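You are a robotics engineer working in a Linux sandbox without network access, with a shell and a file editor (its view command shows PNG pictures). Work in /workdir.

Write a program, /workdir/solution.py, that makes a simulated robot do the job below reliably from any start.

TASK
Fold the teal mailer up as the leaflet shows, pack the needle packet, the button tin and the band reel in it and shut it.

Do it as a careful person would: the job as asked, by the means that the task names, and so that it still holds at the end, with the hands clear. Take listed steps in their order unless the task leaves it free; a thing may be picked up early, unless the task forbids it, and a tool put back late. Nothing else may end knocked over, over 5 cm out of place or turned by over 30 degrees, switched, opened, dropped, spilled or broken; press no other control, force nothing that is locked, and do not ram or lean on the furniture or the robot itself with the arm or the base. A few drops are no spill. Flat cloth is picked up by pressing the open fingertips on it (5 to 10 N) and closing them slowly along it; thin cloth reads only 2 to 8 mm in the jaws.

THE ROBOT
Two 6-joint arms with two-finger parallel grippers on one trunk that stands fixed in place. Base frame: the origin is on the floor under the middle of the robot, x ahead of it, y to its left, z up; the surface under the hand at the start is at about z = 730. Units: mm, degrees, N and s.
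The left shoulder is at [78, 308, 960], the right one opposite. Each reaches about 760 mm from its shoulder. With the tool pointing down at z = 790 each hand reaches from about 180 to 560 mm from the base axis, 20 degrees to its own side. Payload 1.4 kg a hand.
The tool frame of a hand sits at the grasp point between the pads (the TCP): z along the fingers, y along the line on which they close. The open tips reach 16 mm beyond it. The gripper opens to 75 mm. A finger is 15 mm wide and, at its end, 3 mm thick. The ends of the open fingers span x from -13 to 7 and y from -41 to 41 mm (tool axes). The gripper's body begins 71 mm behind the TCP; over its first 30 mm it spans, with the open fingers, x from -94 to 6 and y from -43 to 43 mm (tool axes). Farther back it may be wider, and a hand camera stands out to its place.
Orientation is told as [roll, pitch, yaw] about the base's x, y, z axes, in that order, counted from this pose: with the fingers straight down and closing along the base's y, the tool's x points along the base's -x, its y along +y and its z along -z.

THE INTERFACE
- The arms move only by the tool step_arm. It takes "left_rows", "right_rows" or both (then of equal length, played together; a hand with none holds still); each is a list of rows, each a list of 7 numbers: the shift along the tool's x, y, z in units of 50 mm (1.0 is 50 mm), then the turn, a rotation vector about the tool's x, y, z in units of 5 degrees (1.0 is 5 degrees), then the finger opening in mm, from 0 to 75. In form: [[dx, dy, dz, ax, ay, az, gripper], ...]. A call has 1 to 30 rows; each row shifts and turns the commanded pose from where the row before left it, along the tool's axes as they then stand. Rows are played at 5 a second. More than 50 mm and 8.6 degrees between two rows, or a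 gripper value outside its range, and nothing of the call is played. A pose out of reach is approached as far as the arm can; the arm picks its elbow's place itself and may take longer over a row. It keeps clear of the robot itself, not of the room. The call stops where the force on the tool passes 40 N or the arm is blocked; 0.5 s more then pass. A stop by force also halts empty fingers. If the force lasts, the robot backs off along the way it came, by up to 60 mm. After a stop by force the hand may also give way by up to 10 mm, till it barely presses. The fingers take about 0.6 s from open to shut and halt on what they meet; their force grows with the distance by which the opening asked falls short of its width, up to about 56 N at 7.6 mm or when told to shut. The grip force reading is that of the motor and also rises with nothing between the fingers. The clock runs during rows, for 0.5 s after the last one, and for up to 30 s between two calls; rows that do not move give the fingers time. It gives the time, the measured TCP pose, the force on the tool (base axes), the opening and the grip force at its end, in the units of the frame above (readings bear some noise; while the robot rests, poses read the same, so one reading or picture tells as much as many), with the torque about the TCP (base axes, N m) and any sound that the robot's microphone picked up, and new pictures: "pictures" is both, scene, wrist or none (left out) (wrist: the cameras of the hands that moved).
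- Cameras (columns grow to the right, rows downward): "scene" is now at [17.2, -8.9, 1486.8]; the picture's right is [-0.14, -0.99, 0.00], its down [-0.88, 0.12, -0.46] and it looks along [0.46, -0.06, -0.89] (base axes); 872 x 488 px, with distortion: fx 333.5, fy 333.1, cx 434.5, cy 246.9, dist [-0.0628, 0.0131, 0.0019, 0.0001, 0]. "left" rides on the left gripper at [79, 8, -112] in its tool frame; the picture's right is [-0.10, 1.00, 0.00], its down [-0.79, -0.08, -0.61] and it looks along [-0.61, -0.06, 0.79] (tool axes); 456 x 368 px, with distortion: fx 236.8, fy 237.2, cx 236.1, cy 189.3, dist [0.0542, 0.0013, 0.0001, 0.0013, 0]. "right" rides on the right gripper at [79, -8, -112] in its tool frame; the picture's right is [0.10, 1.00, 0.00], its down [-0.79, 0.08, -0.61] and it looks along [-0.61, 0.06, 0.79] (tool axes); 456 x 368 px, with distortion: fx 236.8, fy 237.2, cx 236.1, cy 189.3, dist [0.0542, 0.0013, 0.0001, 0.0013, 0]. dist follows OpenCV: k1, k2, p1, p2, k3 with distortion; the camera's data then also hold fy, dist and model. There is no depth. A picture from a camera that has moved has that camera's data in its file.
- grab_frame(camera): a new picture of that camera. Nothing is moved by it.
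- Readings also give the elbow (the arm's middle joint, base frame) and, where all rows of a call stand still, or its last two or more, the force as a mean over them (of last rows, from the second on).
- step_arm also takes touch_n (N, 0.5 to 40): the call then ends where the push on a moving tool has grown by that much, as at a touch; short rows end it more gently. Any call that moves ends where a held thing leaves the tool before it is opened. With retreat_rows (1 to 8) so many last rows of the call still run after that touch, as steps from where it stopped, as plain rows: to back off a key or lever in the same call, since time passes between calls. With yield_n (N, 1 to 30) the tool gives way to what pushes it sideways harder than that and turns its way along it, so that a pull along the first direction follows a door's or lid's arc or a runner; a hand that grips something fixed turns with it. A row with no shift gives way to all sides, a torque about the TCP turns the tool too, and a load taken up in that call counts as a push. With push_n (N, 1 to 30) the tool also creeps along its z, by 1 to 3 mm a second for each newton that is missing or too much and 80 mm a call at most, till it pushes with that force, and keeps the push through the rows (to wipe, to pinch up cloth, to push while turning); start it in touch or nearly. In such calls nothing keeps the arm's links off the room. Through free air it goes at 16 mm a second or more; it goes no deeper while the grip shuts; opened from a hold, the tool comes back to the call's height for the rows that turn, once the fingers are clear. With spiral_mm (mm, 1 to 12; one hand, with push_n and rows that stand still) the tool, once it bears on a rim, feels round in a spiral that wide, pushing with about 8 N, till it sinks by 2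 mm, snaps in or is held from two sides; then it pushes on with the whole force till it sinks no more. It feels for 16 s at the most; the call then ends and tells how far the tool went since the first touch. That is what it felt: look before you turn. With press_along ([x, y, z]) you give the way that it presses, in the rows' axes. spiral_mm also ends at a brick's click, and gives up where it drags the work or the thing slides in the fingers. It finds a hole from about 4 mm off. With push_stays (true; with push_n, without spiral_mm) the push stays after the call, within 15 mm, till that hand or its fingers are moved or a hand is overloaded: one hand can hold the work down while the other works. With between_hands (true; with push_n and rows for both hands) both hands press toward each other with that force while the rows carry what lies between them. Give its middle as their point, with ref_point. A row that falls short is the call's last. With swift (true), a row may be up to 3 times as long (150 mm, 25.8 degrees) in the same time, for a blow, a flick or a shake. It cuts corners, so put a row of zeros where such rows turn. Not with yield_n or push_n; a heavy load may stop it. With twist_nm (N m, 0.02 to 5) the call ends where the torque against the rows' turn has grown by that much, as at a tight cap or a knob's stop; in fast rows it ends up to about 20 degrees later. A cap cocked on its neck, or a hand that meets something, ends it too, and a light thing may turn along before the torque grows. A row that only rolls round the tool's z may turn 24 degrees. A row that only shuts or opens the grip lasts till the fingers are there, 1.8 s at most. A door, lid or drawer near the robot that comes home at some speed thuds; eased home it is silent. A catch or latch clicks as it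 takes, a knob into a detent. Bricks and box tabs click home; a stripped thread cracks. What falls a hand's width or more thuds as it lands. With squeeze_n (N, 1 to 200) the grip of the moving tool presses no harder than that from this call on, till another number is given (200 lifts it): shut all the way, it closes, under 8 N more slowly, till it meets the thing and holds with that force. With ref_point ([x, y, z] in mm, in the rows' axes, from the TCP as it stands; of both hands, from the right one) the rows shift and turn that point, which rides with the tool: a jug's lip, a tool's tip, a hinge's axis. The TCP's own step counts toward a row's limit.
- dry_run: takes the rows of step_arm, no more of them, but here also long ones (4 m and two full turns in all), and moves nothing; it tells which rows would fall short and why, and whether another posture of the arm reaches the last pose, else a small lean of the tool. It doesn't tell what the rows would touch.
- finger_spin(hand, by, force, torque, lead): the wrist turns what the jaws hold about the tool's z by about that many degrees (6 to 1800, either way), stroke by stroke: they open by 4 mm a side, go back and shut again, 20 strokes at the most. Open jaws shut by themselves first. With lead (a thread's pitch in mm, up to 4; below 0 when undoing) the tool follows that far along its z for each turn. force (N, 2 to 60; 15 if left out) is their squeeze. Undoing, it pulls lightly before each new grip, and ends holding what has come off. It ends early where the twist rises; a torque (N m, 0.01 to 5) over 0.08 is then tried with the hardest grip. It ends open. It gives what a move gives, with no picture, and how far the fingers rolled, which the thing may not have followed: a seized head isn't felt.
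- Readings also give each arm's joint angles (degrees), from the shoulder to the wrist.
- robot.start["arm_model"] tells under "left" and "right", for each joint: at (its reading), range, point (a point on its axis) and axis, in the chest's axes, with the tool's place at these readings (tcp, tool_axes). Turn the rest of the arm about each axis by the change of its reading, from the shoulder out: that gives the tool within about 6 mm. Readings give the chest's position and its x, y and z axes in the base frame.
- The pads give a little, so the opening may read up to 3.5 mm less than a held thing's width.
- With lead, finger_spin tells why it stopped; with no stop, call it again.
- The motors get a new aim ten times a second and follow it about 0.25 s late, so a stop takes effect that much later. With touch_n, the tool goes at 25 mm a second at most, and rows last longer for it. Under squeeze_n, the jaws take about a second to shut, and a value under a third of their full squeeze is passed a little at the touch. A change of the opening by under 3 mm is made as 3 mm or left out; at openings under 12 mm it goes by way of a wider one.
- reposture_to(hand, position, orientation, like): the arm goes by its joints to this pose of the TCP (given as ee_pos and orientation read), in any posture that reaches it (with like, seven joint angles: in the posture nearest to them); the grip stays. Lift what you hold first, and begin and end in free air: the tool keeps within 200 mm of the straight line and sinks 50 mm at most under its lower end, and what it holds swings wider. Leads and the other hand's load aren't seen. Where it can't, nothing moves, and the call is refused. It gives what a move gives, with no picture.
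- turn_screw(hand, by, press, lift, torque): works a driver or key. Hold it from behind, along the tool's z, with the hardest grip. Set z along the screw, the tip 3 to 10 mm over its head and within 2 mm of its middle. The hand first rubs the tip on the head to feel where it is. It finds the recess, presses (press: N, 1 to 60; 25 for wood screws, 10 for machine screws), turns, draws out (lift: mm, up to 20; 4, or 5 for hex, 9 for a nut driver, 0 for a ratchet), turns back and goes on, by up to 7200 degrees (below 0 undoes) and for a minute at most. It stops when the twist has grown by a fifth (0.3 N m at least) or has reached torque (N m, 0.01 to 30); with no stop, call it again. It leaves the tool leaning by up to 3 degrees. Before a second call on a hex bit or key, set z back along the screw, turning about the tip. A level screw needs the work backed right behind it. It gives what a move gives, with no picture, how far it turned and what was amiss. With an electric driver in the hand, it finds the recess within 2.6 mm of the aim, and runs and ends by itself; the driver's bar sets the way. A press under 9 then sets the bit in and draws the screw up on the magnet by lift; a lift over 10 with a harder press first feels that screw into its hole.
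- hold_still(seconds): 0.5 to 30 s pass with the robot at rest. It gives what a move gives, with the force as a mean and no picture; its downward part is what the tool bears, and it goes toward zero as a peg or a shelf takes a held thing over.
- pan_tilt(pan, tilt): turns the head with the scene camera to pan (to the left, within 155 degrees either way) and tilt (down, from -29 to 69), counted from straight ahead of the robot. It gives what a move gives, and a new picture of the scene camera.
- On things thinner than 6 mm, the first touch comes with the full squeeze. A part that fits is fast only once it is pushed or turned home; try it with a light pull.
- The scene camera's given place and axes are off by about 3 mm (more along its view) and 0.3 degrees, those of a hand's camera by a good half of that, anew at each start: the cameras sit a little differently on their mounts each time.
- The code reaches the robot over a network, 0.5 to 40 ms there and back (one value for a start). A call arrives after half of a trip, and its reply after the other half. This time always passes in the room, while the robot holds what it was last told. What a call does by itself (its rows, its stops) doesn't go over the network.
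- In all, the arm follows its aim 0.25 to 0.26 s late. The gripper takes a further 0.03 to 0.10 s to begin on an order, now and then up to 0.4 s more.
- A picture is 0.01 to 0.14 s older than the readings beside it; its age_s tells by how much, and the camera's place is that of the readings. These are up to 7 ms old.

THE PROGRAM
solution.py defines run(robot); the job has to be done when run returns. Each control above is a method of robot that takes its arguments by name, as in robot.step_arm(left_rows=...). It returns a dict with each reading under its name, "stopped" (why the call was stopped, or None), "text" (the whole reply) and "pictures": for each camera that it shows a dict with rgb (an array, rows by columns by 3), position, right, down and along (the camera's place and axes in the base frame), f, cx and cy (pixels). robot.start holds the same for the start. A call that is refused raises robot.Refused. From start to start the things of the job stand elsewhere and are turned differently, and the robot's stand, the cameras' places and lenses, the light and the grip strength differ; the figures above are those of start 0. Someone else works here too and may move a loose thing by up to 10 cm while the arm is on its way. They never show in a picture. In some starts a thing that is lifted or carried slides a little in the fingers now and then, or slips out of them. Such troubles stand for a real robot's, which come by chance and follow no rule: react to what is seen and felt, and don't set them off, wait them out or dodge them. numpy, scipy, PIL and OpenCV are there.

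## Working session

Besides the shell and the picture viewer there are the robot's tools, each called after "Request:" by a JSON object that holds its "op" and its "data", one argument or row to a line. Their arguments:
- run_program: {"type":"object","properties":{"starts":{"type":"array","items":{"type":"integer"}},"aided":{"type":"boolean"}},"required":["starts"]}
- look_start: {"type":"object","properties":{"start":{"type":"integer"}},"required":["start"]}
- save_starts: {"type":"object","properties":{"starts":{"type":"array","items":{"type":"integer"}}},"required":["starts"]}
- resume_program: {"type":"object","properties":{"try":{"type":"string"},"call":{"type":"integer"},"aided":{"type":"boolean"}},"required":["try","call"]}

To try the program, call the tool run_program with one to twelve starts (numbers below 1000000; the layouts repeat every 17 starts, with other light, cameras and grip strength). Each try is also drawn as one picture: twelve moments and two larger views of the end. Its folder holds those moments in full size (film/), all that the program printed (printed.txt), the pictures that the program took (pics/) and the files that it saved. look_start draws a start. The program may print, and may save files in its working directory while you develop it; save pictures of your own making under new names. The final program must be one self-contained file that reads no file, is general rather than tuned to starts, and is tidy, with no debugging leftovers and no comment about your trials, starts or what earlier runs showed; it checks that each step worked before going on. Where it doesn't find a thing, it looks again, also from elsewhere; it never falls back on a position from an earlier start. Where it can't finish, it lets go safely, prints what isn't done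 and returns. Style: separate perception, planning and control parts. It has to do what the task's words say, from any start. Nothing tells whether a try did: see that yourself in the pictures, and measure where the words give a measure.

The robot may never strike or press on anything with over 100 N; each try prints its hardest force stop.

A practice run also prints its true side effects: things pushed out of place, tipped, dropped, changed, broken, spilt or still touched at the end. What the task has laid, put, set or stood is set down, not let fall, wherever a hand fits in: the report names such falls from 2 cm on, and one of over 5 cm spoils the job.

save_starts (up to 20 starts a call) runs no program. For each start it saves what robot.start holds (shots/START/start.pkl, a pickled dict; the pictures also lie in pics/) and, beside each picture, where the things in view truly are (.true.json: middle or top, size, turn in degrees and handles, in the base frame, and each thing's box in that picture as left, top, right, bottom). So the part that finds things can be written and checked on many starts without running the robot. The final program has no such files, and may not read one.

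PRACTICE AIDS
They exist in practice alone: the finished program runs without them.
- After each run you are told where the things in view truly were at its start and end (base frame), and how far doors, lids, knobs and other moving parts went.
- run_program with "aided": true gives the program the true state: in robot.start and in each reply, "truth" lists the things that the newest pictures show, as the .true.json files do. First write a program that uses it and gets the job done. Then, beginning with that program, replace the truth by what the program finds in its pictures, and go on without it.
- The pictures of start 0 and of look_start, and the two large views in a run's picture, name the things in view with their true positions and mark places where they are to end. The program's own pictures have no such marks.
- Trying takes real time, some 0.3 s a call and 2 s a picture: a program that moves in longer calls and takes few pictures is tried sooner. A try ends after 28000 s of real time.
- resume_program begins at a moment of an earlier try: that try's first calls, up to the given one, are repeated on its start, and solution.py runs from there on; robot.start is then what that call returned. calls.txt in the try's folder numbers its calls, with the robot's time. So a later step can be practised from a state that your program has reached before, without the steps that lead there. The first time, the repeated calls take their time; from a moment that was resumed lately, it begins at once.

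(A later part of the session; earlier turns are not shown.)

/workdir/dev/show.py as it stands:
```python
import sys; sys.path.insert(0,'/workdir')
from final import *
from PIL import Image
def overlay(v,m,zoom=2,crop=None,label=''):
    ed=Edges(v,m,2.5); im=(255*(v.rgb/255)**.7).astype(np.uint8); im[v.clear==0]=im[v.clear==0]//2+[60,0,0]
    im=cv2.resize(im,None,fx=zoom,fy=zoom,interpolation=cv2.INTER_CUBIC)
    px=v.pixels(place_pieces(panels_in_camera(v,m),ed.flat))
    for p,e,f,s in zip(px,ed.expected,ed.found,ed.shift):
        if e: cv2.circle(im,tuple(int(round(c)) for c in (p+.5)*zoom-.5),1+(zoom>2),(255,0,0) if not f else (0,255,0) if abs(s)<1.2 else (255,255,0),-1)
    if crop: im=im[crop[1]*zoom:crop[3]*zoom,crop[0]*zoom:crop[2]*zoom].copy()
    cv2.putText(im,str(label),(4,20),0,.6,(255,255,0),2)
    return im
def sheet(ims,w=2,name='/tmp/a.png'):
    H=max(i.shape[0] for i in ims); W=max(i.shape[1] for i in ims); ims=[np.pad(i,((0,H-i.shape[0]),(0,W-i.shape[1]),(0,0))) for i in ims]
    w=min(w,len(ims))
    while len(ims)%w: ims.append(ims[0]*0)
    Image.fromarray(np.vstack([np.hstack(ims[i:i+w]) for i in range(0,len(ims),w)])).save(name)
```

Request:
{"op": "run_program", "data": {
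  "starts": [242,244,246,248,249,250,251,254],
  "aided": true
}}

```text
start 242: the program ran to its end; ended at 1145 s after 605 calls; force stops 1, the hardest at 40 N; side effects: none; picture: runs/087_start242/film.png
truly, at the start (base frame, mm): teal mailer middle [330.0, -22.0, 731.0], turned -107.0 degrees; needle packet middle [533.0, -307.0, 738.0], turned 104.0 degrees; teal mailer inside top [334.0, -23.0, 733.0], turned -107.0 degrees; button tin middle [312.0, 326.0, 738.0], turned 47.0 degrees; band reel middle [325.0, -375.0, 738.0], turned 74.0 degrees; teal mailer front wall middle [248.0, 3.0, 731.0], turned to 0.0 degrees (shut 90.0, open 0.0); teal mailer right back ear middle [377.0, -156.0, 731.0], turned to 0.0 degrees (shut 90.0, open 0.0); teal mailer left front ear middle [282.0, 111.0, 731.0], turned to -0.0 degrees (shut 90.0, open 0.0); teal mailer right wall top middle [283.0, -175.0, 731.0], turned to 0.0 degrees (shut 90.0, open 0.0); teal mailer right inner wall middle [273.0, -208.0, 731.0], turned to 0.0 degrees (shut 90.0, open 0.0); teal mailer right outer wall middle [293.0, -142.0, 731.0], turned to -0.0 degrees (shut 90.0, open 0.0); teal mailer left outer wall middle [366.0, 97.0, 731.0], turned to -0.0 degrees (shut 90.0, open 0.0); teal mailer right lid wing middle [461.0, -172.0, 731.0], turned to 0.0 degrees (shut 90.0, open 0.0); teal mailer left wall top middle [376.0, 131.0, 731.0], turned to 0.0 degrees (shut 90.0, open 0.0); teal mailer right front ear middle [216.0, -107.0, 731.0], turned to -0.0 degrees (shut 90.0, open 0.0); teal mailer left inner wall middle [386.0, 163.0, 731.0], turned to 0.0 degrees (shut 90.0, open 0.0)
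truly, at the end (base frame, mm): wing nut middle [285.0, 516.0, 739.0], turned 16.0 degrees; frame riser middle [215.0, 516.0, 737.0], turned 90.0 degrees; wing nut middle [285.0, 574.0, 739.0], turned 4.0 degrees; heddle block middle [375.0, 615.0, 751.0], turned -84.0 degrees; frame riser middle [215.0, 574.0, 737.0], turned 90.0 degrees; wing nut middle [285.0, 632.0, 739.0], turned -8.0 degrees; wound shuttle middle [460.0, 605.0, 739.0], turned -93.0 degrees; heddle block middle [375.0, 680.0, 751.0], turned -96.0 degrees; teal mailer right wall top middle [363.0, -89.0, 795.0], turned to 81.4 degrees (shut 90.0, open 0.0); teal mailer left wall top middle [369.0, 91.0, 795.0], turned to 81.2 degrees (shut 90.0, open 0.0); teal mailer right outer wall middle [363.0, -92.0, 763.0], turned to 89.6 degrees (shut 90.0, open 0.0); teal mailer left outer wall middle [369.0, 95.0, 763.0], turned to 89.6 degrees (shut 90.0, open 0.0); teal mailer right inner wall middle [363.0, -85.0, 765.0], turned to 97.8 degrees (shut 90.0, open 0.0); teal mailer left inner wall middle [368.0, 88.0, 765.0], turned to 98.1 degrees (shut 90.0, open 0.0); teal mailer lid middle [366.0, 1.0, 792.0], turned to 91.3 degrees (shut 90.0, open 0.0)
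truly, parts that move: teal mailer front wall turns from 90 (shut) to 0 (open) degrees: 0 at the start, 0 to 148.2 on the way, 89.2 at the end; teal mailer right back ear turns from 90 (shut) to 0 (open) degrees: 0 at the start, -26.8 to 144.6 on the way, 89.5 at the end; teal mailer left front ear turns from 90 (shut) to 0 (open) degrees: -0 at the start, -25.2 to 144.4 on the way, 89.5 at the end; teal mailer right wall top turns from 90 (shut) to 0 (open) degrees: 0 at the start, -0.7 to 98.2 on the way, 81.4 at the end; teal mailer right inner wall turns from 90 (shut) to 0 (open) degrees: 0 at the start, 0 to 110.4 on the way, 97.8 at the end; teal mailer right outer wall turns from 90 (shut) to 0 (open) degrees: -0 at the start, -2.3 to 90.4 on the way, 89.6 at the end; teal mailer left outer wall turns from 90 (shut) to 0 (open) degrees: -0 at the start, -0.1 to 90.4 on the way, 89.6 at the end; teal mailer right lid wing turns from 90 (shut) to 0 (open) degrees: 0 at the start, 0 to 155.9 on the way, 92.4 at the end
stopped in row 5 (left hand): the force on the tool passed its limit at 40 N (the readings are from after the stop); the commanded pose is now the measured one; trying again

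start 244: the program ran to its end; ended at 1162 s after 600 calls; force stops 0; side effects: none; picture: runs/087_start244/film.png
truly, at the start (base frame, mm): teal mailer middle [444.0, -151.0, 731.0], turned -117.0 degrees; needle packet middle [560.0, -476.0, 738.0], turned -171.0 degrees; teal mailer inside top [447.0, -153.0, 733.0], turned -117.0 degrees; button tin middle [403.0, 163.0, 738.0], turned 164.0 degrees; band reel middle [397.0, -455.0, 738.0], turned -138.0 degrees; teal mailer right inner wall middle [356.0, -324.0, 731.0], turned to 0.0 degrees (shut 90.0, open 0.0); teal mailer right wall top middle [371.0, -293.0, 731.0], turned to 0.0 degrees (shut 90.0, open 0.0); teal mailer left front ear middle [420.0, -11.0, 731.0], turned to -0.0 degrees (shut 90.0, open 0.0); teal mailer right outer wall middle [387.0, -262.0, 731.0], turned to -0.0 degrees (shut 90.0, open 0.0); teal mailer front wall middle [368.0, -112.0, 731.0], turned to 0.0 degrees (shut 90.0, open 0.0); teal mailer right front ear middle [317.0, -214.0, 731.0], turned to -0.0 degrees (shut 90.0, open 0.0); teal mailer right back ear middle [467.0, -290.0, 731.0], turned to 0.0 degrees (shut 90.0, open 0.0); teal mailer left outer wall middle [500.0, -39.0, 731.0], turned to -0.0 degrees (shut 90.0, open 0.0); teal mailer left wall top middle [516.0, -8.0, 731.0], turned to 0.0 degrees (shut 90.0, open 0.0); teal mailer right lid wing middle [547.0, -321.0, 731.0], turned to 0.0 degrees (shut 90.0, open 0.0); teal mailer left inner wall middle [532.0, 22.0, 731.0], turned to 0.0 degrees (shut 90.0, open 0.0)
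truly, at the end (base frame, mm): frame riser middle [365.0, 416.0, 737.0], turned 90.0 degrees; frame riser middle [365.0, 474.0, 737.0], turned 90.0 degrees; wing nut middle [435.0, 416.0, 739.0], turned 16.0 degrees; wing nut middle [435.0, 474.0, 739.0], turned 4.0 degrees; frame riser middle [365.0, 532.0, 737.0], turned 90.0 degrees; wing nut middle [435.0, 532.0, 739.0], turned -8.0 degrees; heddle block middle [525.0, 515.0, 751.0], turned -84.0 degrees; heddle block middle [525.0, 580.0, 751.0], turned -96.0 degrees; teal mailer right wall top middle [369.0, -90.0, 795.0], turned to 81.0 degrees (shut 90.0, open 0.0); teal mailer left wall top middle [374.0, 90.0, 795.0], turned to 81.7 degrees (shut 90.0, open 0.0); teal mailer right outer wall middle [369.0, -94.0, 763.0], turned to 89.6 degrees (shut 90.0, open 0.0); teal mailer left outer wall middle [374.0, 93.0, 763.0], turned to 89.6 degrees (shut 90.0, open 0.0); wound shuttle middle [610.0, 505.0, 739.0], turned -93.0 degrees; teal mailer right inner wall middle [369.0, -86.0, 765.0], turned to 98.3 degrees (shut 90.0, open 0.0); teal mailer left inner wall middle [374.0, 86.0, 765.0], turned to 97.6 degrees (shut 90.0, open 0.0); teal mailer lid middle [372.0, 0.0, 792.0], turned to 91.3 degrees (shut 90.0, open 0.0)
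truly, parts that move: teal mailer right inner wall turns from 90 (shut) to 0 (open) degrees: 0 at the start, 0 to 110.4 on the way, 98.3 at the end; teal mailer right wall top turns from 90 (shut) to 0 (open) degrees: 0 at the start, -0.8 to 98.7 on the way, 81 at the end; teal mailer left front ear turns from 90 (shut) to 0 (open) degrees: -0 at the start, -29.6 to 145.8 on the way, 89.5 at the end; teal mailer right outer wall turns from 90 (shut) to 0 (open) degrees: -0 at the start, -2.1 to 90.4 on the way, 89.6 at the end; teal mailer front wall turns from 90 (shut) to 0 (open) degrees: 0 at the start, -0.3 to 149.6 on the way, 89.2 at the end; teal mailer right front ear turns from 90 (shut) to 0 (open) degrees: -0 at the start, -29.6 to 144.8 on the way, 89.5 at the end; teal mailer right back ear turns from 90 (shut) to 0 (open) degrees: 0 at the start, -33.4 to 142.7 on the way, 89.5 at the end; teal mailer left outer wall turns from 90 (shut) to 0 (open) degrees: -0 at the start, -0.1 to 90.4 on the way, 89.6 at the end

start 246: the program ran to its end; ended at 1119 s after 593 calls; force stops 0; side effects: none; picture: runs/087_start246/film.png
truly, at the start (base frame, mm): teal mailer middle [282.0, -100.0, 731.0], turned -85.0 degrees; needle packet middle [429.0, -424.0, 738.0], turned 140.0 degrees; teal mailer inside top [286.0, -100.0, 733.0], turned -85.0 degrees; button tin middle [415.0, 138.0, 738.0], turned -82.0 degrees; band reel middle [437.0, -317.0, 738.0], turned -65.0 degrees; teal mailer left outer wall middle [272.0, 24.0, 731.0], turned to -0.0 degrees (shut 90.0, open 0.0); teal mailer left wall top middle [269.0, 59.0, 731.0], turned to 0.0 degrees (shut 90.0, open 0.0); teal mailer left front ear middle [189.0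, 6.0, 731.0], turned to -0.0 degrees (shut 90.0, open 0.0); teal mailer left back ear middle [357.0, 20.0, 731.0], turned to 0.0 degrees (shut 90.0, open 0.0); teal mailer left inner wall middle [266.0, 93.0, 731.0], turned to 0.0 degrees (shut 90.0, open 0.0); teal mailer front wall middle [197.0, -108.0, 731.0], turned to 0.0 degrees (shut 90.0, open 0.0); teal mailer back wall middle [368.0, -93.0, 731.0], turned to -0.0 degrees (shut 90.0, open 0.0); teal mailer left lid wing middle [442.0, 19.0, 731.0], turned to 0.0 degrees (shut 90.0, open 0.0); teal mailer right wall top middle [296.0, -260.0, 731.0], turned to 0.0 degrees (shut 90.0, open 0.0); teal mailer right inner wall middle [298.0, -294.0, 731.0], turned to 0.0 degrees (shut 90.0, open 0.0); teal mailer right outer wall middle [293.0, -225.0, 731.0], turned to -0.0 degrees (shut 90.0, open 0.0)
truly, at the end (base frame, mm): wing nut middle [285.0, 466.0, 739.0], turned 16.0 degrees; wing nut middle [285.0, 524.0, 739.0], turned 4.0 degrees; frame riser middle [215.0, 466.0, 737.0], turned 90.0 degrees; heddle block middle [375.0, 565.0, 751.0], turned -84.0 degrees; frame riser middle [215.0, 524.0, 737.0], turned 90.0 degrees; wing nut middle [285.0, 582.0, 739.0], turned -8.0 degrees; wound shuttle middle [460.0, 555.0, 739.0], turned -93.0 degrees; frame riser middle [215.0, 582.0, 737.0], turned 90.0 degrees; heddle block middle [375.0, 630.0, 751.0], turned -96.0 degrees; teal mailer left wall top middle [386.0, 94.0, 795.0], turned to 81.6 degrees (shut 90.0, open 0.0); teal mailer right wall top middle [382.0, -87.0, 795.0], turned to 81.3 degrees (shut 90.0, open 0.0); teal mailer left outer wall middle [386.0, 97.0, 763.0], turned to 89.6 degrees (shut 90.0, open 0.0); teal mailer left inner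 wall middle [386.0, 90.0, 765.0], turned to 97.7 degrees (shut 90.0, open 0.0); teal mailer right outer wall middle [382.0, -90.0, 763.0], turned to 89.6 degrees (shut 90.0, open 0.0); teal mailer right inner wall middle [382.0, -83.0, 765.0], turned to 98.0 degrees (shut 90.0, open 0.0); teal mailer lid middle [384.0, 4.0, 792.0], turned to 91.3 degrees (shut 90.0, open 0.0)
truly, parts that move: teal mailer left outer wall turns from 90 (shut) to 0 (open) degrees: -0 at the start, -2.4 to 90.4 on the way, 89.6 at the end; teal mailer left wall top turns from 90 (shut) to 0 (open) degrees: 0 at the start, -0.8 to 98.2 on the way, 81.6 at the end; teal mailer left front ear turns from 90 (shut) to 0 (open) degrees: -0 at the start, -29 to 145.7 on the way, 89.5 at the end; teal mailer left back ear turns from 90 (shut) to 0 (open) degrees: 0 at the start, -19.5 to 138.4 on the way, 89.5 at the end; teal mailer left inner wall turns from 90 (shut) to 0 (open) degrees: 0 at the start, 0 to 110.1 on the way, 97.7 at the end; teal mailer front wall turns from 90 (shut) to 0 (open) degrees: 0 at the start, 0 to 149.5 on the way, 89.2 at the end; teal mailer back wall turns from 90 (shut) to 0 (open) degrees: -0 at the start, -0 to 145.2 on the way, 91.2 at the end; teal mailer left lid wing turns from 90 (shut) to 0 (open) degrees: 0 at the start, -0.1 to 148.9 on the way, 89.1 at the end

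start 248: the program ran to its end; ended at 1288 s after 687 calls; force stops 0; side effects: none; picture: runs/087_start248/film.png
truly, at the start (base frame, mm): teal mailer middle [476.0, 118.0, 731.0], turned 164.0 degrees; needle packet middle [458.0, -315.0, 738.0], turned 7.0 degrees; teal mailer inside top [474.0, 114.0, 733.0], turned 164.0 degrees; button tin middle [353.0, 334.0, 738.0], turned -50.0 degrees; band reel middle [359.0, -248.0, 738.0], turned 102.0 degrees; teal mailer right wall top middle [322.0, 161.0, 731.0], turned to -0.0 degrees (shut 90.0, open 0.0); teal mailer right outer wall middle [355.0, 152.0, 731.0], turned to -0.0 degrees (shut 90.0, open 0.0); teal mailer right front ear middle [389.0, 230.0, 731.0], turned to -0.0 degrees (shut 90.0, open 0.0); teal mailer right inner wall middle [289.0, 170.0, 731.0], turned to -0.0 degrees (shut 90.0, open 0.0); teal mailer right lid wing middle [328.0, -17.0, 731.0], turned to 0.0 degrees (shut 90.0, open 0.0); teal mailer tuck flap middle [408.0, -123.0, 731.0], turned to -0.0 degrees (shut 90.0, open 0.0); teal mailer lid middle [430.0, -45.0, 731.0], turned to -0.0 degrees (shut 90.0, open 0.0); teal mailer right back ear middle [343.0, 68.0, 731.0], turned to 0.0 degrees (shut 90.0, open 0.0); teal mailer front wall middle [499.0, 200.0, 731.0], turned to 0.0 degrees (shut 90.0, open 0.0); teal mailer back wall middle [452.0, 35.0, 731.0], turned to -0.0 degrees (shut 90.0, open 0.0); teal mailer left lid wing middle [531.0, -74.0, 731.0], turned to 0.0 degrees (shut 90.0, open 0.0)
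truly, at the end (base frame, mm): frame riser middle [365.0, 566.0, 737.0], turned 90.0 degrees; wing nut middle [435.0, 566.0, 739.0], turned 16.0 degrees; frame riser middle [365.0, 624.0, 737.0], turned 90.0 degrees; wing nut middle [435.0, 624.0, 739.0], turned 4.0 degrees; teal mailer right wall top middle [385.0, -94.0, 795.0], turned to 81.5 degrees (shut 90.0, open 0.0); teal mailer left wall top middle [392.0, 87.0, 795.0], turned to 81.2 degrees (shut 90.0, open 0.0); frame riser middle [365.0, 682.0, 737.0], turned 90.0 degrees; teal mailer right outer wall middle [385.0, -97.0, 763.0], turned to 89.6 degrees (shut 90.0, open 0.0); teal mailer right inner wall middle [385.0, -90.0, 765.0], turned to 97.8 degrees (shut 90.0, open 0.0); teal mailer right lid wing middle [386.0, -86.0, 769.0], turned to 89.7 degrees (shut 90.0, open 0.0); teal mailer left outer wall middle [392.0, 90.0, 763.0], turned to 89.6 degrees (shut 90.0, open 0.0); wing nut middle [435.0, 682.0, 739.0], turned -8.0 degrees; teal mailer left inner wall middle [392.0, 83.0, 765.0], turned to 98.1 degrees (shut 90.0, open 0.0); wound shuttle middle [610.0, 655.0, 739.0], turned -93.0 degrees; heddle block middle [525.0, 730.0, 751.0], turned -96.0 degrees; teal mailer lid middle [389.0, -4.0, 792.0], turned to 91.4 degrees (shut 90.0, open 0.0)
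truly, parts that move: teal mailer right wall top turns from 90 (shut) to 0 (open) degrees: -0 at the start, -0.8 to 98.1 on the way, 81.5 at the end; teal mailer right outer wall turns from 90 (shut) to 0 (open) degrees: -0 at the start, -2.7 to 90.4 on the way, 89.6 at the end; teal mailer right front ear turns from 90 (shut) to 0 (open) degrees: -0 at the start, -22.3 to 147.4 on the way, 89.5 at the end; teal mailer right inner wall turns from 90 (shut) to 0 (open) degrees: -0 at the start, -0.1 to 109.4 on the way, 97.8 at the end; teal mailer right lid wing turns from 90 (shut) to 0 (open) degrees: 0 at the start, 0 to 151.1 on the way, 89.7 at the end; teal mailer tuck flap turns from 90 (shut) to 0 (open) degrees: -0 at the start, -1.8 to 119.4 on the way, 88.2 at the end; teal mailer lid turns from 90 (shut) to 0 (open) degrees: -0 at the start, -1.5 to 91.4 on the way, 91.4 at the end; teal mailer right back ear turns from 90 (shut) to 0 (open) degrees: 0 at the start, -15.9 to 139.5 on the way, 89.5 at the end

start 249: the program ran to its end; ended at 876 s after 491 calls; force stops 0; side effects: parcel on the floor; picture: runs/087_start249/film.png
truly, at the start (base frame, mm): teal mailer middle [388.0, -179.0, 731.0], turned -81.0 degrees; needle packet middle [610.0, -362.0, 738.0], turned -73.0 degrees; teal mailer inside top [392.0, -178.0, 733.0], turned -81.0 degrees; button tin middle [549.0, 304.0, 738.0], turned 123.0 degrees; band reel middle [348.0, -476.0, 738.0], turned 163.0 degrees; teal mailer right inner wall middle [418.0, -370.0, 731.0], turned to 0.0 degrees (shut 90.0, open 0.0); teal mailer left front ear middle [287.0, -79.0, 731.0], turned to -0.0 degrees (shut 90.0, open 0.0); teal mailer left inner wall middle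 [357.0, 13.0, 731.0], turned to 0.0 degrees (shut 90.0, open 0.0); teal mailer right wall top middle [413.0, -337.0, 731.0], turned to 0.0 degrees (shut 90.0, open 0.0); teal mailer left wall top middle [363.0, -21.0, 731.0], turned to 0.0 degrees (shut 90.0, open 0.0); teal mailer left outer wall middle [368.0, -55.0, 731.0], turned to -0.0 degrees (shut 90.0, open 0.0); teal mailer right front ear middle [322.0, -304.0, 731.0], turned to -0.0 degrees (shut 90.0, open 0.0); teal mailer right outer wall middle [407.0, -302.0, 731.0], turned to -0.0 degrees (shut 90.0, open 0.0); teal mailer right back ear middle [488.0, -278.0, 731.0], turned to 0.0 degrees (shut 90.0, open 0.0); teal mailer left back ear middle [453.0, -53.0, 731.0], turned to 0.0 degrees (shut 90.0, open 0.0); teal mailer front wall middle [303.0, -192.0, 731.0], turned to 0.0 degrees (shut 90.0, open 0.0)
truly, at the end (base frame, mm): teal mailer middle [317.0, -109.0, 55.0], turned -139.0 degrees; needle packet middle [352.0, -191.0, 738.0], turned 0.0 degrees; button tin middle [549.0, 304.0, 738.0], turned 123.0 degrees; band reel middle [348.0, -476.0, 738.0], turned 163.0 degrees; frame riser middle [365.0, 466.0, 737.0], turned 90.0 degrees; wing nut middle [435.0, 466.0, 739.0], turned 16.0 degrees; frame riser middle [365.0, 524.0, 737.0], turned 90.0 degrees; wing nut middle [435.0, 524.0, 739.0], turned 4.0 degrees; frame riser middle [365.0, 582.0, 737.0], turned 90.0 degrees; wing nut middle [435.0, 582.0, 739.0], turned -8.0 degrees; heddle block middle [525.0, 630.0, 751.0], turned -96.0 degrees; wound shuttle middle [610.0, 555.0, 739.0], turned -93.0 degrees
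truly, parts that move: teal mailer right inner wall turns from 90 (shut) to 0 (open) degrees: 0 at the start, 0 to 101.9 on the way, 97.2 at the end; teal mailer left front ear turns from 90 (shut) to 0 (open) degrees: -0 at the start, -30.3 to 146.7 on the way, 89.5 at the end; teal mailer left inner wall turns from 90 (shut) to 0 (open) degrees: 0 at the start, 0 to 102.3 on the way, 97.4 at the end; teal mailer right wall top turns from 90 (shut) to 0 (open) degrees: 0 at the start, -0.7 to 98.1 on the way, 82 at the end; teal mailer left wall top turns from 90 (shut) to 0 (open) degrees: 0 at the start, -0.8 to 98.5 on the way, 81.9 at the end; teal mailer left outer wall turns from 90 (shut) to 0 (open) degrees: -0 at the start, -3.6 to 90.4 on the way, 89.6 at the end; teal mailer right front ear turns from 90 (shut) to 0 (open) degrees: -0 at the start, -30.3 to 146.9 on the way, 89.5 at the end; teal mailer right outer wall turns from 90 (shut) to 0 (open) degrees: -0 at the start, -0 to 90.4 on the way, 89.6 at the end
the mailer is not seen well enough; trying again
the mailer is not seen well enough; trying again
the mailer is not seen well enough; trying again
the mailer is not seen well enough; trying again
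the mailer is not seen well enough; trying again
the mailer is not seen well enough; giving up

start 250: the program ran to its end; ended at 1162 s after 601 calls; force stops 0; side effects: none; picture: runs/087_start250/film.png
truly, at the start (base frame, mm): teal mailer middle [348.0, -52.0, 731.0], turned -116.0 degrees; needle packet middle [230.0, -369.0, 738.0], turned 148.0 degrees; teal mailer inside top [352.0, -54.0, 733.0], turned -116.0 degrees; button tin middle [272.0, 168.0, 738.0], turned 50.0 degrees; band reel middle [386.0, -449.0, 738.0], turned 95.0 degrees; teal mailer front wall middle [272.0, -15.0, 731.0], turned to 0.0 degrees (shut 90.0, open 0.0); teal mailer left front ear middle [323.0, 87.0, 731.0], turned to -0.0 degrees (shut 90.0, open 0.0); teal mailer left outer wall middle [404.0, 60.0, 731.0], turned to -0.0 degrees (shut 90.0, open 0.0); teal mailer right front ear middle [223.0, -117.0, 731.0], turned to -0.0 degrees (shut 90.0, open 0.0); teal mailer left wall top middle [419.0, 91.0, 731.0], turned to 0.0 degrees (shut 90.0, open 0.0); teal mailer right inner wall middle [263.0, -226.0, 731.0], turned to 0.0 degrees (shut 90.0, open 0.0); teal mailer left inner wall middle [434.0, 122.0, 731.0], turned to 0.0 degrees (shut 90.0, open 0.0); teal mailer right wall top middle [278.0, -196.0, 731.0], turned to 0.0 degrees (shut 90.0, open 0.0); teal mailer back wall middle [425.0, -90.0, 731.0], turned to -0.0 degrees (shut 90.0, open 0.0); teal mailer right outer wall middle [293.0, -164.0, 731.0], turned to -0.0 degrees (shut 90.0, open 0.0); teal mailer left back ear middle [474.0, 13.0, 731.0], turned to 0.0 degrees (shut 90.0, open 0.0)
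truly, at the end (base frame, mm): wing nut middle [335.0, 466.0, 739.0], turned 16.0 degrees; frame riser middle [265.0, 466.0, 737.0], turned 90.0 degrees; wing nut middle [335.0, 524.0, 739.0], turned 4.0 degrees; frame riser middle [265.0, 524.0, 737.0], turned 90.0 degrees; heddle block middle [425.0, 565.0, 751.0], turned -84.0 degrees; wing nut middle [335.0, 582.0, 739.0], turned -8.0 degrees; frame riser middle [265.0, 582.0, 737.0], turned 90.0 degrees; wound shuttle middle [510.0, 555.0, 739.0], turned -93.0 degrees; heddle block middle [425.0, 630.0, 751.0], turned -96.0 degrees; teal mailer left wall top middle [379.0, 92.0, 795.0], turned to 81.5 degrees (shut 90.0, open 0.0); teal mailer right wall top middle [372.0, -88.0, 795.0], turned to 81.0 degrees (shut 90.0, open 0.0); teal mailer left outer wall middle [379.0, 96.0, 763.0], turned to 89.6 degrees (shut 90.0, open 0.0); teal mailer right outer wall middle [372.0, -91.0, 763.0], turned to 89.6 degrees (shut 90.0, open 0.0); teal mailer left inner wall middle [379.0, 89.0, 765.0], turned to 97.8 degrees (shut 90.0, open 0.0); teal mailer right inner wall middle [372.0, -84.0, 765.0], turned to 98.2 degrees (shut 90.0, open 0.0); teal mailer lid middle [376.0, 2.0, 792.0], turned to 91.3 degrees (shut 90.0, open 0.0)
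truly, parts that move: teal mailer front wall turns from 90 (shut) to 0 (open) degrees: 0 at the start, 0 to 148.6 on the way, 89.2 at the end; teal mailer left front ear turns from 90 (shut) to 0 (open) degrees: -0 at the start, -26.8 to 148.9 on the way, 89.5 at the end; teal mailer left outer wall turns from 90 (shut) to 0 (open) degrees: -0 at the start, -0.4 to 90.4 on the way, 89.6 at the end; teal mailer right front ear turns from 90 (shut) to 0 (open) degrees: -0 at the start, -26.8 to 148.6 on the way, 89.5 at the end; teal mailer left wall top turns from 90 (shut) to 0 (open) degrees: 0 at the start, -0.8 to 98.2 on the way, 81.5 at the end; teal mailer right inner wall turns from 90 (shut) to 0 (open) degrees: 0 at the start, 0 to 110.2 on the way, 98.2 at the end; teal mailer left inner wall turns from 90 (shut) to 0 (open) degrees: 0 at the start, 0 to 109.5 on the way, 97.8 at the end; teal mailer right wall top turns from 90 (shut) to 0 (open) degrees: 0 at the start, -0.8 to 98.1 on the way, 81 at the end

start 251: the program ran to its end; ended at 1153 s after 602 calls; force stops 0; side effects: none; picture: runs/087_start251/film.png
truly, at the start (base frame, mm): teal mailer middle [453.0, -81.0, 731.0], turned -69.0 degrees; needle packet middle [558.0, -371.0, 738.0], turned -16.0 degrees; teal mailer inside top [457.0, -80.0, 733.0], turned -69.0 degrees; button tin middle [549.0, 211.0, 738.0], turned 20.0 degrees; band reel middle [352.0, -365.0, 738.0], turned -32.0 degrees; teal mailer left front ear middle [334.0, -5.0, 731.0], turned to -0.0 degrees (shut 90.0, open 0.0); teal mailer left wall top middle [396.0, 68.0, 731.0], turned to 0.0 degrees (shut 90.0, open 0.0); teal mailer left inner wall middle [383.0, 100.0, 731.0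], turned to 0.0 degrees (shut 90.0, open 0.0); teal mailer left outer wall middle [408.0, 35.0, 731.0], turned to -0.0 degrees (shut 90.0, open 0.0); teal mailer right front ear middle [416.0, -218.0, 731.0], turned to -0.0 degrees (shut 90.0, open 0.0); teal mailer front wall middle [374.0, -112.0, 731.0], turned to 0.0 degrees (shut 90.0, open 0.0); teal mailer right outer wall middle [498.0, -198.0, 731.0], turned to -0.0 degrees (shut 90.0, open 0.0); teal mailer left back ear middle [491.0, 55.0, 731.0], turned to 0.0 degrees (shut 90.0, open 0.0); teal mailer right wall top middle [511.0, -230.0, 731.0], turned to 0.0 degrees (shut 90.0, open 0.0); teal mailer right inner wall middle [523.0, -262.0, 731.0], turned to 0.0 degrees (shut 90.0, open 0.0); teal mailer back wall middle [533.0, -50.0, 731.0], turned to -0.0 degrees (shut 90.0, open 0.0)
truly, at the end (base frame, mm): frame riser middle [365.0, 466.0, 737.0], turned 90.0 degrees; wing nut middle [435.0, 466.0, 739.0], turned 16.0 degrees; frame riser middle [365.0, 524.0, 737.0], turned 90.0 degrees; wing nut middle [435.0, 524.0, 739.0], turned 4.0 degrees; frame riser middle [365.0, 582.0, 737.0], turned 90.0 degrees; wing nut middle [435.0, 582.0, 739.0], turned -8.0 degrees; teal mailer left wall top middle [359.0, 91.0, 795.0], turned to 81.9 degrees (shut 90.0, open 0.0); teal mailer right wall top middle [357.0, -89.0, 795.0], turned to 81.8 degrees (shut 90.0, open 0.0); heddle block middle [525.0, 630.0, 751.0], turned -96.0 degrees; teal mailer left outer wall middle [359.0, 94.0, 763.0], turned to 89.6 degrees (shut 90.0, open 0.0); teal mailer right outer wall middle [357.0, -93.0, 763.0], turned to 89.6 degrees (shut 90.0, open 0.0); teal mailer left inner wall middle [359.0, 87.0, 764.0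], turned to 97.4 degrees (shut 90.0, open 0.0); teal mailer right inner wall middle [357.0, -86.0, 765.0], turned to 97.5 degrees (shut 90.0, open 0.0); wound shuttle middle [610.0, 555.0, 739.0], turned -93.0 degrees; teal mailer lid middle [358.0, 1.0, 792.0], turned to 91.4 degrees (shut 90.0, open 0.0)
truly, parts that move: teal mailer left front ear turns from 90 (shut) to 0 (open) degrees: -0 at the start, -30.3 to 145.8 on the way, 89.5 at the end; teal mailer left wall top turns from 90 (shut) to 0 (open) degrees: 0 at the start, -0.7 to 98.2 on the way, 81.9 at the end; teal mailer left inner wall turns from 90 (shut) to 0 (open) degrees: 0 at the start, 0 to 99.3 on the way, 97.4 at the end; teal mailer left outer wall turns from 90 (shut) to 0 (open) degrees: -0 at the start, -3.7 to 90.4 on the way, 89.6 at the end; teal mailer right front ear turns from 90 (shut) to 0 (open) degrees: -0 at the start, -30.3 to 148.3 on the way, 89.5 at the end; teal mailer front wall turns from 90 (shut) to 0 (open) degrees: 0 at the start, 0 to 149.9 on the way, 89.2 at the end; teal mailer right outer wall turns from 90 (shut) to 0 (open) degrees: -0 at the start, -0 to 90.4 on the way, 89.6 at the end; teal mailer left back ear turns from 90 (shut) to 0 (open) degrees: 0 at the start, -31.7 to 144.4 on the way, 89.5 at the end

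start 254: the program ran to its end; ended at 1254 s after 654 calls; force stops 1, the hardest at 40 N; side effects: none; picture: runs/087_start254/film.png
truly, at the start (base frame, mm): teal mailer middle [475.0, 53.0, 731.0], turned 1.0 degrees; needle packet middle [546.0, -286.0, 738.0], turned 44.0 degrees; teal mailer inside top [475.0, 57.0, 733.0], turned 1.0 degrees; button tin middle [342.0, 334.0, 738.0], turned 12.0 degrees; band reel middle [366.0, -197.0, 738.0], turned -151.0 degrees; teal mailer left back ear middle [360.0, 136.0, 731.0], turned to 0.0 degrees (shut 90.0, open 0.0); teal mailer left lid wing middle [368.0, 222.0, 731.0], turned to 0.0 degrees (shut 90.0, open 0.0); teal mailer left inner wall middle [281.0, 51.0, 731.0], turned to 0.0 degrees (shut 90.0, open 0.0); teal mailer left wall top middle [315.0, 52.0, 731.0], turned to 0.0 degrees (shut 90.0, open 0.0); teal mailer left outer wall middle [350.0, 52.0, 731.0], turned to -0.0 degrees (shut 90.0, open 0.0); teal mailer left front ear middle [362.0, -32.0, 731.0], turned to -0.0 degrees (shut 90.0, open 0.0); teal mailer back wall middle [474.0, 139.0, 731.0], turned to -0.0 degrees (shut 90.0, open 0.0); teal mailer lid middle [473.0, 223.0, 731.0], turned to -0.0 degrees (shut 90.0, open 0.0); teal mailer front wall middle [476.0, -32.0, 731.0], turned to 0.0 degrees (shut 90.0, open 0.0); teal mailer tuck flap middle [472.0, 303.0, 731.0], turned to -0.0 degrees (shut 90.0, open 0.0); teal mailer right lid wing middle [578.0, 224.0, 731.0], turned to 0.0 degrees (shut 90.0, open 0.0)
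truly, at the end (base frame, mm): frame riser middle [315.0, 566.0, 737.0], turned 90.0 degrees; wing nut middle [385.0, 566.0, 739.0], turned 16.0 degrees; frame riser middle [315.0, 624.0, 737.0], turned 90.0 degrees; wing nut middle [385.0, 624.0, 739.0], turned 4.0 degrees; teal mailer right wall top middle [364.0, -92.0, 795.0], turned to 81.1 degrees (shut 90.0, open 0.0); teal mailer left wall top middle [370.0, 89.0, 795.0], turned to 83.4 degrees (shut 90.0, open 0.0); frame riser middle [315.0, 682.0, 737.0], turned 90.0 degrees; teal mailer right outer wall middle [364.0, -95.0, 763.0], turned to 89.6 degrees (shut 90.0, open 0.0); wing nut middle [385.0, 682.0, 739.0], turned -8.0 degrees; heddle block middle [475.0, 665.0, 751.0], turned -84.0 degrees; teal mailer right inner wall middle [364.0, -88.0, 765.0], turned to 98.2 degrees (shut 90.0, open 0.0); teal mailer left outer wall middle [371.0, 92.0, 763.0], turned to 89.6 degrees (shut 90.0, open 0.0); teal mailer left inner wall middle [370.0, 85.0, 764.0], turned to 95.9 degrees (shut 90.0, open 0.0); wound shuttle middle [560.0, 655.0, 739.0], turned -93.0 degrees; heddle block middle [475.0, 730.0, 751.0], turned -96.0 degrees; teal mailer lid middle [368.0, -2.0, 792.0], turned to 91.5 degrees (shut 90.0, open 0.0)
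truly, parts that move: teal mailer left back ear turns from 90 (shut) to 0 (open) degrees: 0 at the start, -17.8 to 144.2 on the way, 89.5 at the end; teal mailer left lid wing turns from 90 (shut) to 0 (open) degrees: 0 at the start, 0 to 148 on the way, 89.1 at the end; teal mailer left inner wall turns from 90 (shut) to 0 (open) degrees: 0 at the start, 0 to 111.1 on the way, 95.9 at the end; teal mailer left wall top turns from 90 (shut) to 0 (open) degrees: 0 at the start, -0.8 to 98.1 on the way, 83.4 at the end; teal mailer left outer wall turns from 90 (shut) to 0 (open) degrees: -0 at the start, -3.5 to 90.4 on the way, 89.6 at the end; teal mailer left front ear turns from 90 (shut) to 0 (open) degrees: -0 at the start, -27.8 to 146 on the way, 89.5 at the end; teal mailer back wall turns from 90 (shut) to 0 (open) degrees: -0 at the start, -0 to 144.4 on the way, 91 at the end; teal mailer lid turns from 90 (shut) to 0 (open) degrees: -0 at the start, -1.9 to 91.5 on the way, 91.5 at the end
stopped in row 5 (right hand): the force on the tool passed its limit at 40 N (the readings are from after the stop); the commanded pose is now the measured one; trying again
```

```bash
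cd /workdir && sed -n '/== 9/,$p' runs/087_start249/out.txt | cut -c1-190 | head -30; for s in 242 254; do grep -B4 -A3 "STOP.*40 N" runs/087_start$s/out.txt | cut -c1-200; done
```

```text
== 9 roll the right side wall over from #366 t=702
#370 inspect (375,1,-90) d(-0,0,0) F=90/88 B=91/91 ro=1/1 rt=2/1 ri=-0/1
#372 approach (377,2,-90) d(2,1,-0) 
#377 hold_front_wall (390,2,-90) d(2,0,-0) B=91/90
#382 approach (391,2,-90) d(3,-0,-0) B=91/90
#386 hold_lid (391,2,-91) d(3,0,-1) B=90/91
#392 get_under_flap (394,3,-91) d(4,0,-1) B=91/90 ro=18/16
#401 STOP stopped in row 10 (right hand): the held thing left the tool; the commanded pose is now the measured one <lambda>:2192 roll_flap:1715 latch_flap:1727
#401 NOTE stopped in row 10 (right hand) the held thing left the tool; the commanded pose is now the measured one
#403 NOTE heard click, click
#413 inspect (384,1,-91) d(1,-0,0) F=91/90 B=91/90 ro=90/90 rt=72/82 ri=80/97
== 10 pack the needle packet, the button tin and the band reel from #413 t=779
#415 take_stock (386,1,-91) d(3,0,0) things packet[360. 230.   8.] tin[-305.  158.    8.] reel[478. -30.   8.] 
#437 pack (386,1,-91) d(69,110,48) 
#437 >>> the mailer is not seen well enough; trying again
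#448 take_stock (386,1,-91) d(69,110,48) things packet[193. -31.   8.] tin[-305.  158.    8.] reel[478. -30.   8.] 
#448 >>> the mailer is not seen well enough; trying again
#457 take_stock (386,1,-91) d(69,110,48) things packet[193. -31.   8.] tin[-305.  158.    8.] reel[478. -30.   8.] 
#457 >>> the mailer is not seen well enough; trying again
#466 take_stock (386,1,-91) d(69,110,48) things packet[193. -31.   8.] tin[-305.  158.    8.] reel[478. -30.   8.] 
#466 >>> the mailer is not seen well enough; trying again
#475 take_stock (386,1,-91) d(69,110,48) things packet[193. -31.   8.] tin[-305.  158.    8.] reel[478. -30.   8.] 
#475 >>> the mailer is not seen well enough; trying again
#484 take_stock (386,1,-91) d(69,110,48) things packet[193. -31.   8.] tin[-305.  158.    8.] reel[478. -30.   8.] 
#484 >>> the mailer is not seen well enough; giving up
Traceback (most recent call last):
  File "/workdir/dev/harness.py", line 89, in run
    snap(i); Pr(f'== {i} {name} from #{tap.n} t={tap.t:.0f}'); F.attempt(job.rig,stage,*([tries] if tries else [])); snap(i+1)
                                                               ~~~~~~~~~^^^^^^^^^^^^^^^^^^^^^^^^^^^^^^^^^^^^^^^^^^^
  File "/workdir/final.py", line 2299, in attempt
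== 2 fold the back wall up from #100 t=216
#101 back_wall (337,-10,-118) d(2,-0,-0) B=0/-0 lbe=-1/0 rbe=-0/0
#104 approach (337,-10,-118) d(2,-0,-0) B=0/-0
#108 work_under_edge (337,-10,-118) d(2,0,-0) 
#110 STOP stopped in row 5 (left hand): the force on the tool passed its limit at 40 N (the readings are from after the stop); the commanded pose is now the measured one back_wall:2139 start_back_wall
#110 NOTE stopped in row 5 (left hand) the force on the tool passed its limit at 40 N (the readings are from after the stop); the commanded pose is now the measured one
#110 >>> stopped in row 5 (left hand): the force on the tool passed its limit at 40 N (the readings are from after the stop); the commanded pose is now the measured one; trying again
#118 back_wall (337,-11,-118) d(1,-0,-0) B=0/0 lbe=-0/0 rbe=0/0
== 2 fold the back wall up from #139 t=285
#140 back_wall (342,-2,-58) d(1,0,-0) B=-0/-0 lbe=-1/0 rbe=-0/0
#143 approach (341,-2,-58) d(0,0,-0) B=0/-0
#147 work_under_edge (341,-1,-58) d(-0,1,-0) 
#149 STOP stopped in row 5 (right hand): the force on the tool passed its limit at 40 N (the readings are from after the stop); the commanded pose is now the measured one back_wall:2139 start_back_wal
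#149 NOTE stopped in row 5 (right hand) the force on the tool passed its limit at 40 N (the readings are from after the stop); the commanded pose is now the measured one
#149 >>> stopped in row 5 (right hand): the force on the tool passed its limit at 40 N (the readings are from after the stop); the commanded pose is now the measured one; trying again
#157 back_wall (342,-1,-58) d(0,0,-0) B=-0/0 lbe=1/0 rbe=-0/0
```

```bash
cd /workdir && python3 dev/rp.py 087_start249 414 438 | cut -c1-170; ls runs/087_start249/pics | tail -22 | tr '\n' ' '; cat dev/sheet.py | head -20
```

```text
414 go_home:1331 l [-398.1  -49.6  230.6] e[ 0.4 -0.2  0.6] F[ 0.  0. -0.] o75 | r [400.5 -38.3 230.2] e[-0.9  0.4  0.2] F[-0.  -0.2  0.6] o75
415 look:1306  scene
416 find_things:2088  scene
417 find_things:2091 l [-58.2  -5.3 129.2] e[ 1.9 16.8 14.2] F[ 0.6 -1.2 -2.8] o75
418 find_things:2092  left
419 find_things:2092  scene
420 go_home:1331 l [-398.   -52.4  230.3] e[-0.   0.1  0.3] F[ 0.1  0.  -0.2] o75
421 find_things:2091 r [ 59.8 -23.8 113.9] e[-0.3 -1.7 -1. ] F[-0.   0.6 -0.8] o75
422 find_things:2092  right
423 find_things:2092  scene
424 go_home:1331 r [401.9 -39.9 230.1] e[-0.  -0.3  0.1] F[-0.1 -0.1  0.7] o75
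425 find_things:2091 l [-308.   -60.4  148.5] e[-0.2  0.6 -1.5] F[-0.1  0.   0.2] o75
426 find_things:2092  left
427 find_things:2092  scene
428 go_home:1331 l [-398.8  -53.1  230.1] e[-0.9 -0.7  0.1] F[0.2 0.  0.3] o75
429 pick_up:1899 r [358.6 230.7  99.8] e[ 0.   0.1 -0.2] F[-0.2 -0.3  0.5] o75
430 pick_up:1900 r [358.7 228.7  50. ] e[ 0.1 -1.9 -5. ] F[-0.5 -0.5  1.5] o75
431 seek:1888  right
432 pick_up:1908 r [359.8 231.    5.3] e[ 0.1 -1.2 -0.7] F[-0.1  0.2 -0.2] o75
433 pick_up:1910 r [360.  230.3   2.9] e[ 0.3 -1.9 -3.2] F[-0.3 -0.1  0.6] o35
434 pick_up:1911 r [359.8 227.9  13.6] e[ 0.1 -4.3 -8.4] F[-0.4 -0.2  1.3] o35
435 carry:1924 r [360.1 229.1  16.7] e[ 0.4 -3.  -5.3] F[-0.4 -0.1  0.9] o35
436 carry:1925 r [191.1 -27.   21.5] e[ 1.1 -2.  -0.5] F[ 0.1 -0.2  0.8] o35
437 look:1306  scene
438 get_clear:2263 l [-399.1  -52.7  231.6] e[-1.2 -0.2  1.6] F[ 0.2  0.2 -0.9] o75 | r [191.2 -26.9  21.6] e[ 1.2 -1.8 -0.3] F[ 0.1 -0.2  0.7] o35
454_right.json 454_right.png 455_scene.json 455_scene.png 458_left.json 458_left.png 459_scene.json 459_scene.png 463_right.json 463_right.png 469_scene.json 469_scene.png 480_scene.json 480_scene.png 489_scene.json 489_scene.png 498_scene.json 498_scene.png 507_scene.json 507_scene.png 516_scene.json 516_scene.png import sys,pickle,glob,numpy as np,cv2
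from PIL import Image
run=sorted(glob.glob(f'/workdir/runs/{sys.argv[1]}*'))[-1]; L=pickle.load(open(run+'/log.pkl','rb'))
sel=[int(a) for a in sys.argv[3:]]; cams=sys.argv[2]; ims=[]
for e in L['log']:
    if sel and e['n'] not in sel: continue
    for c,p in e['r'].get('pictures',{}).items():
        if c[0] not in cams: continue
        im=p['rgb']
        if c=='scene': im=cv2.resize(im[110:390,265:612],(456,368),interpolation=cv2.INTER_CUBIC)
        else: im=im[::-1,::-1]
        im=(255*(im/255)**.7).astype(np.uint8).copy(); cv2.putText(im,f"{e['n']}{c[0]}",(4,20),0,.7,(255,255,0),2); ims.append(im)
ims=ims[-12:]
w=min(4,len(ims))
while len(ims)%w: ims.append(ims[0]*0)
Image.fromarray(np.vstack([np.hstack(ims[i:i+w]) for i in range(0,len(ims),w)])).save('/tmp/a.png')
```

```bash
cd /workdir && python3 dev/sheet.py 087_start249 sl 416 418 419 423 426 427 437
```

```text
(no output)
```

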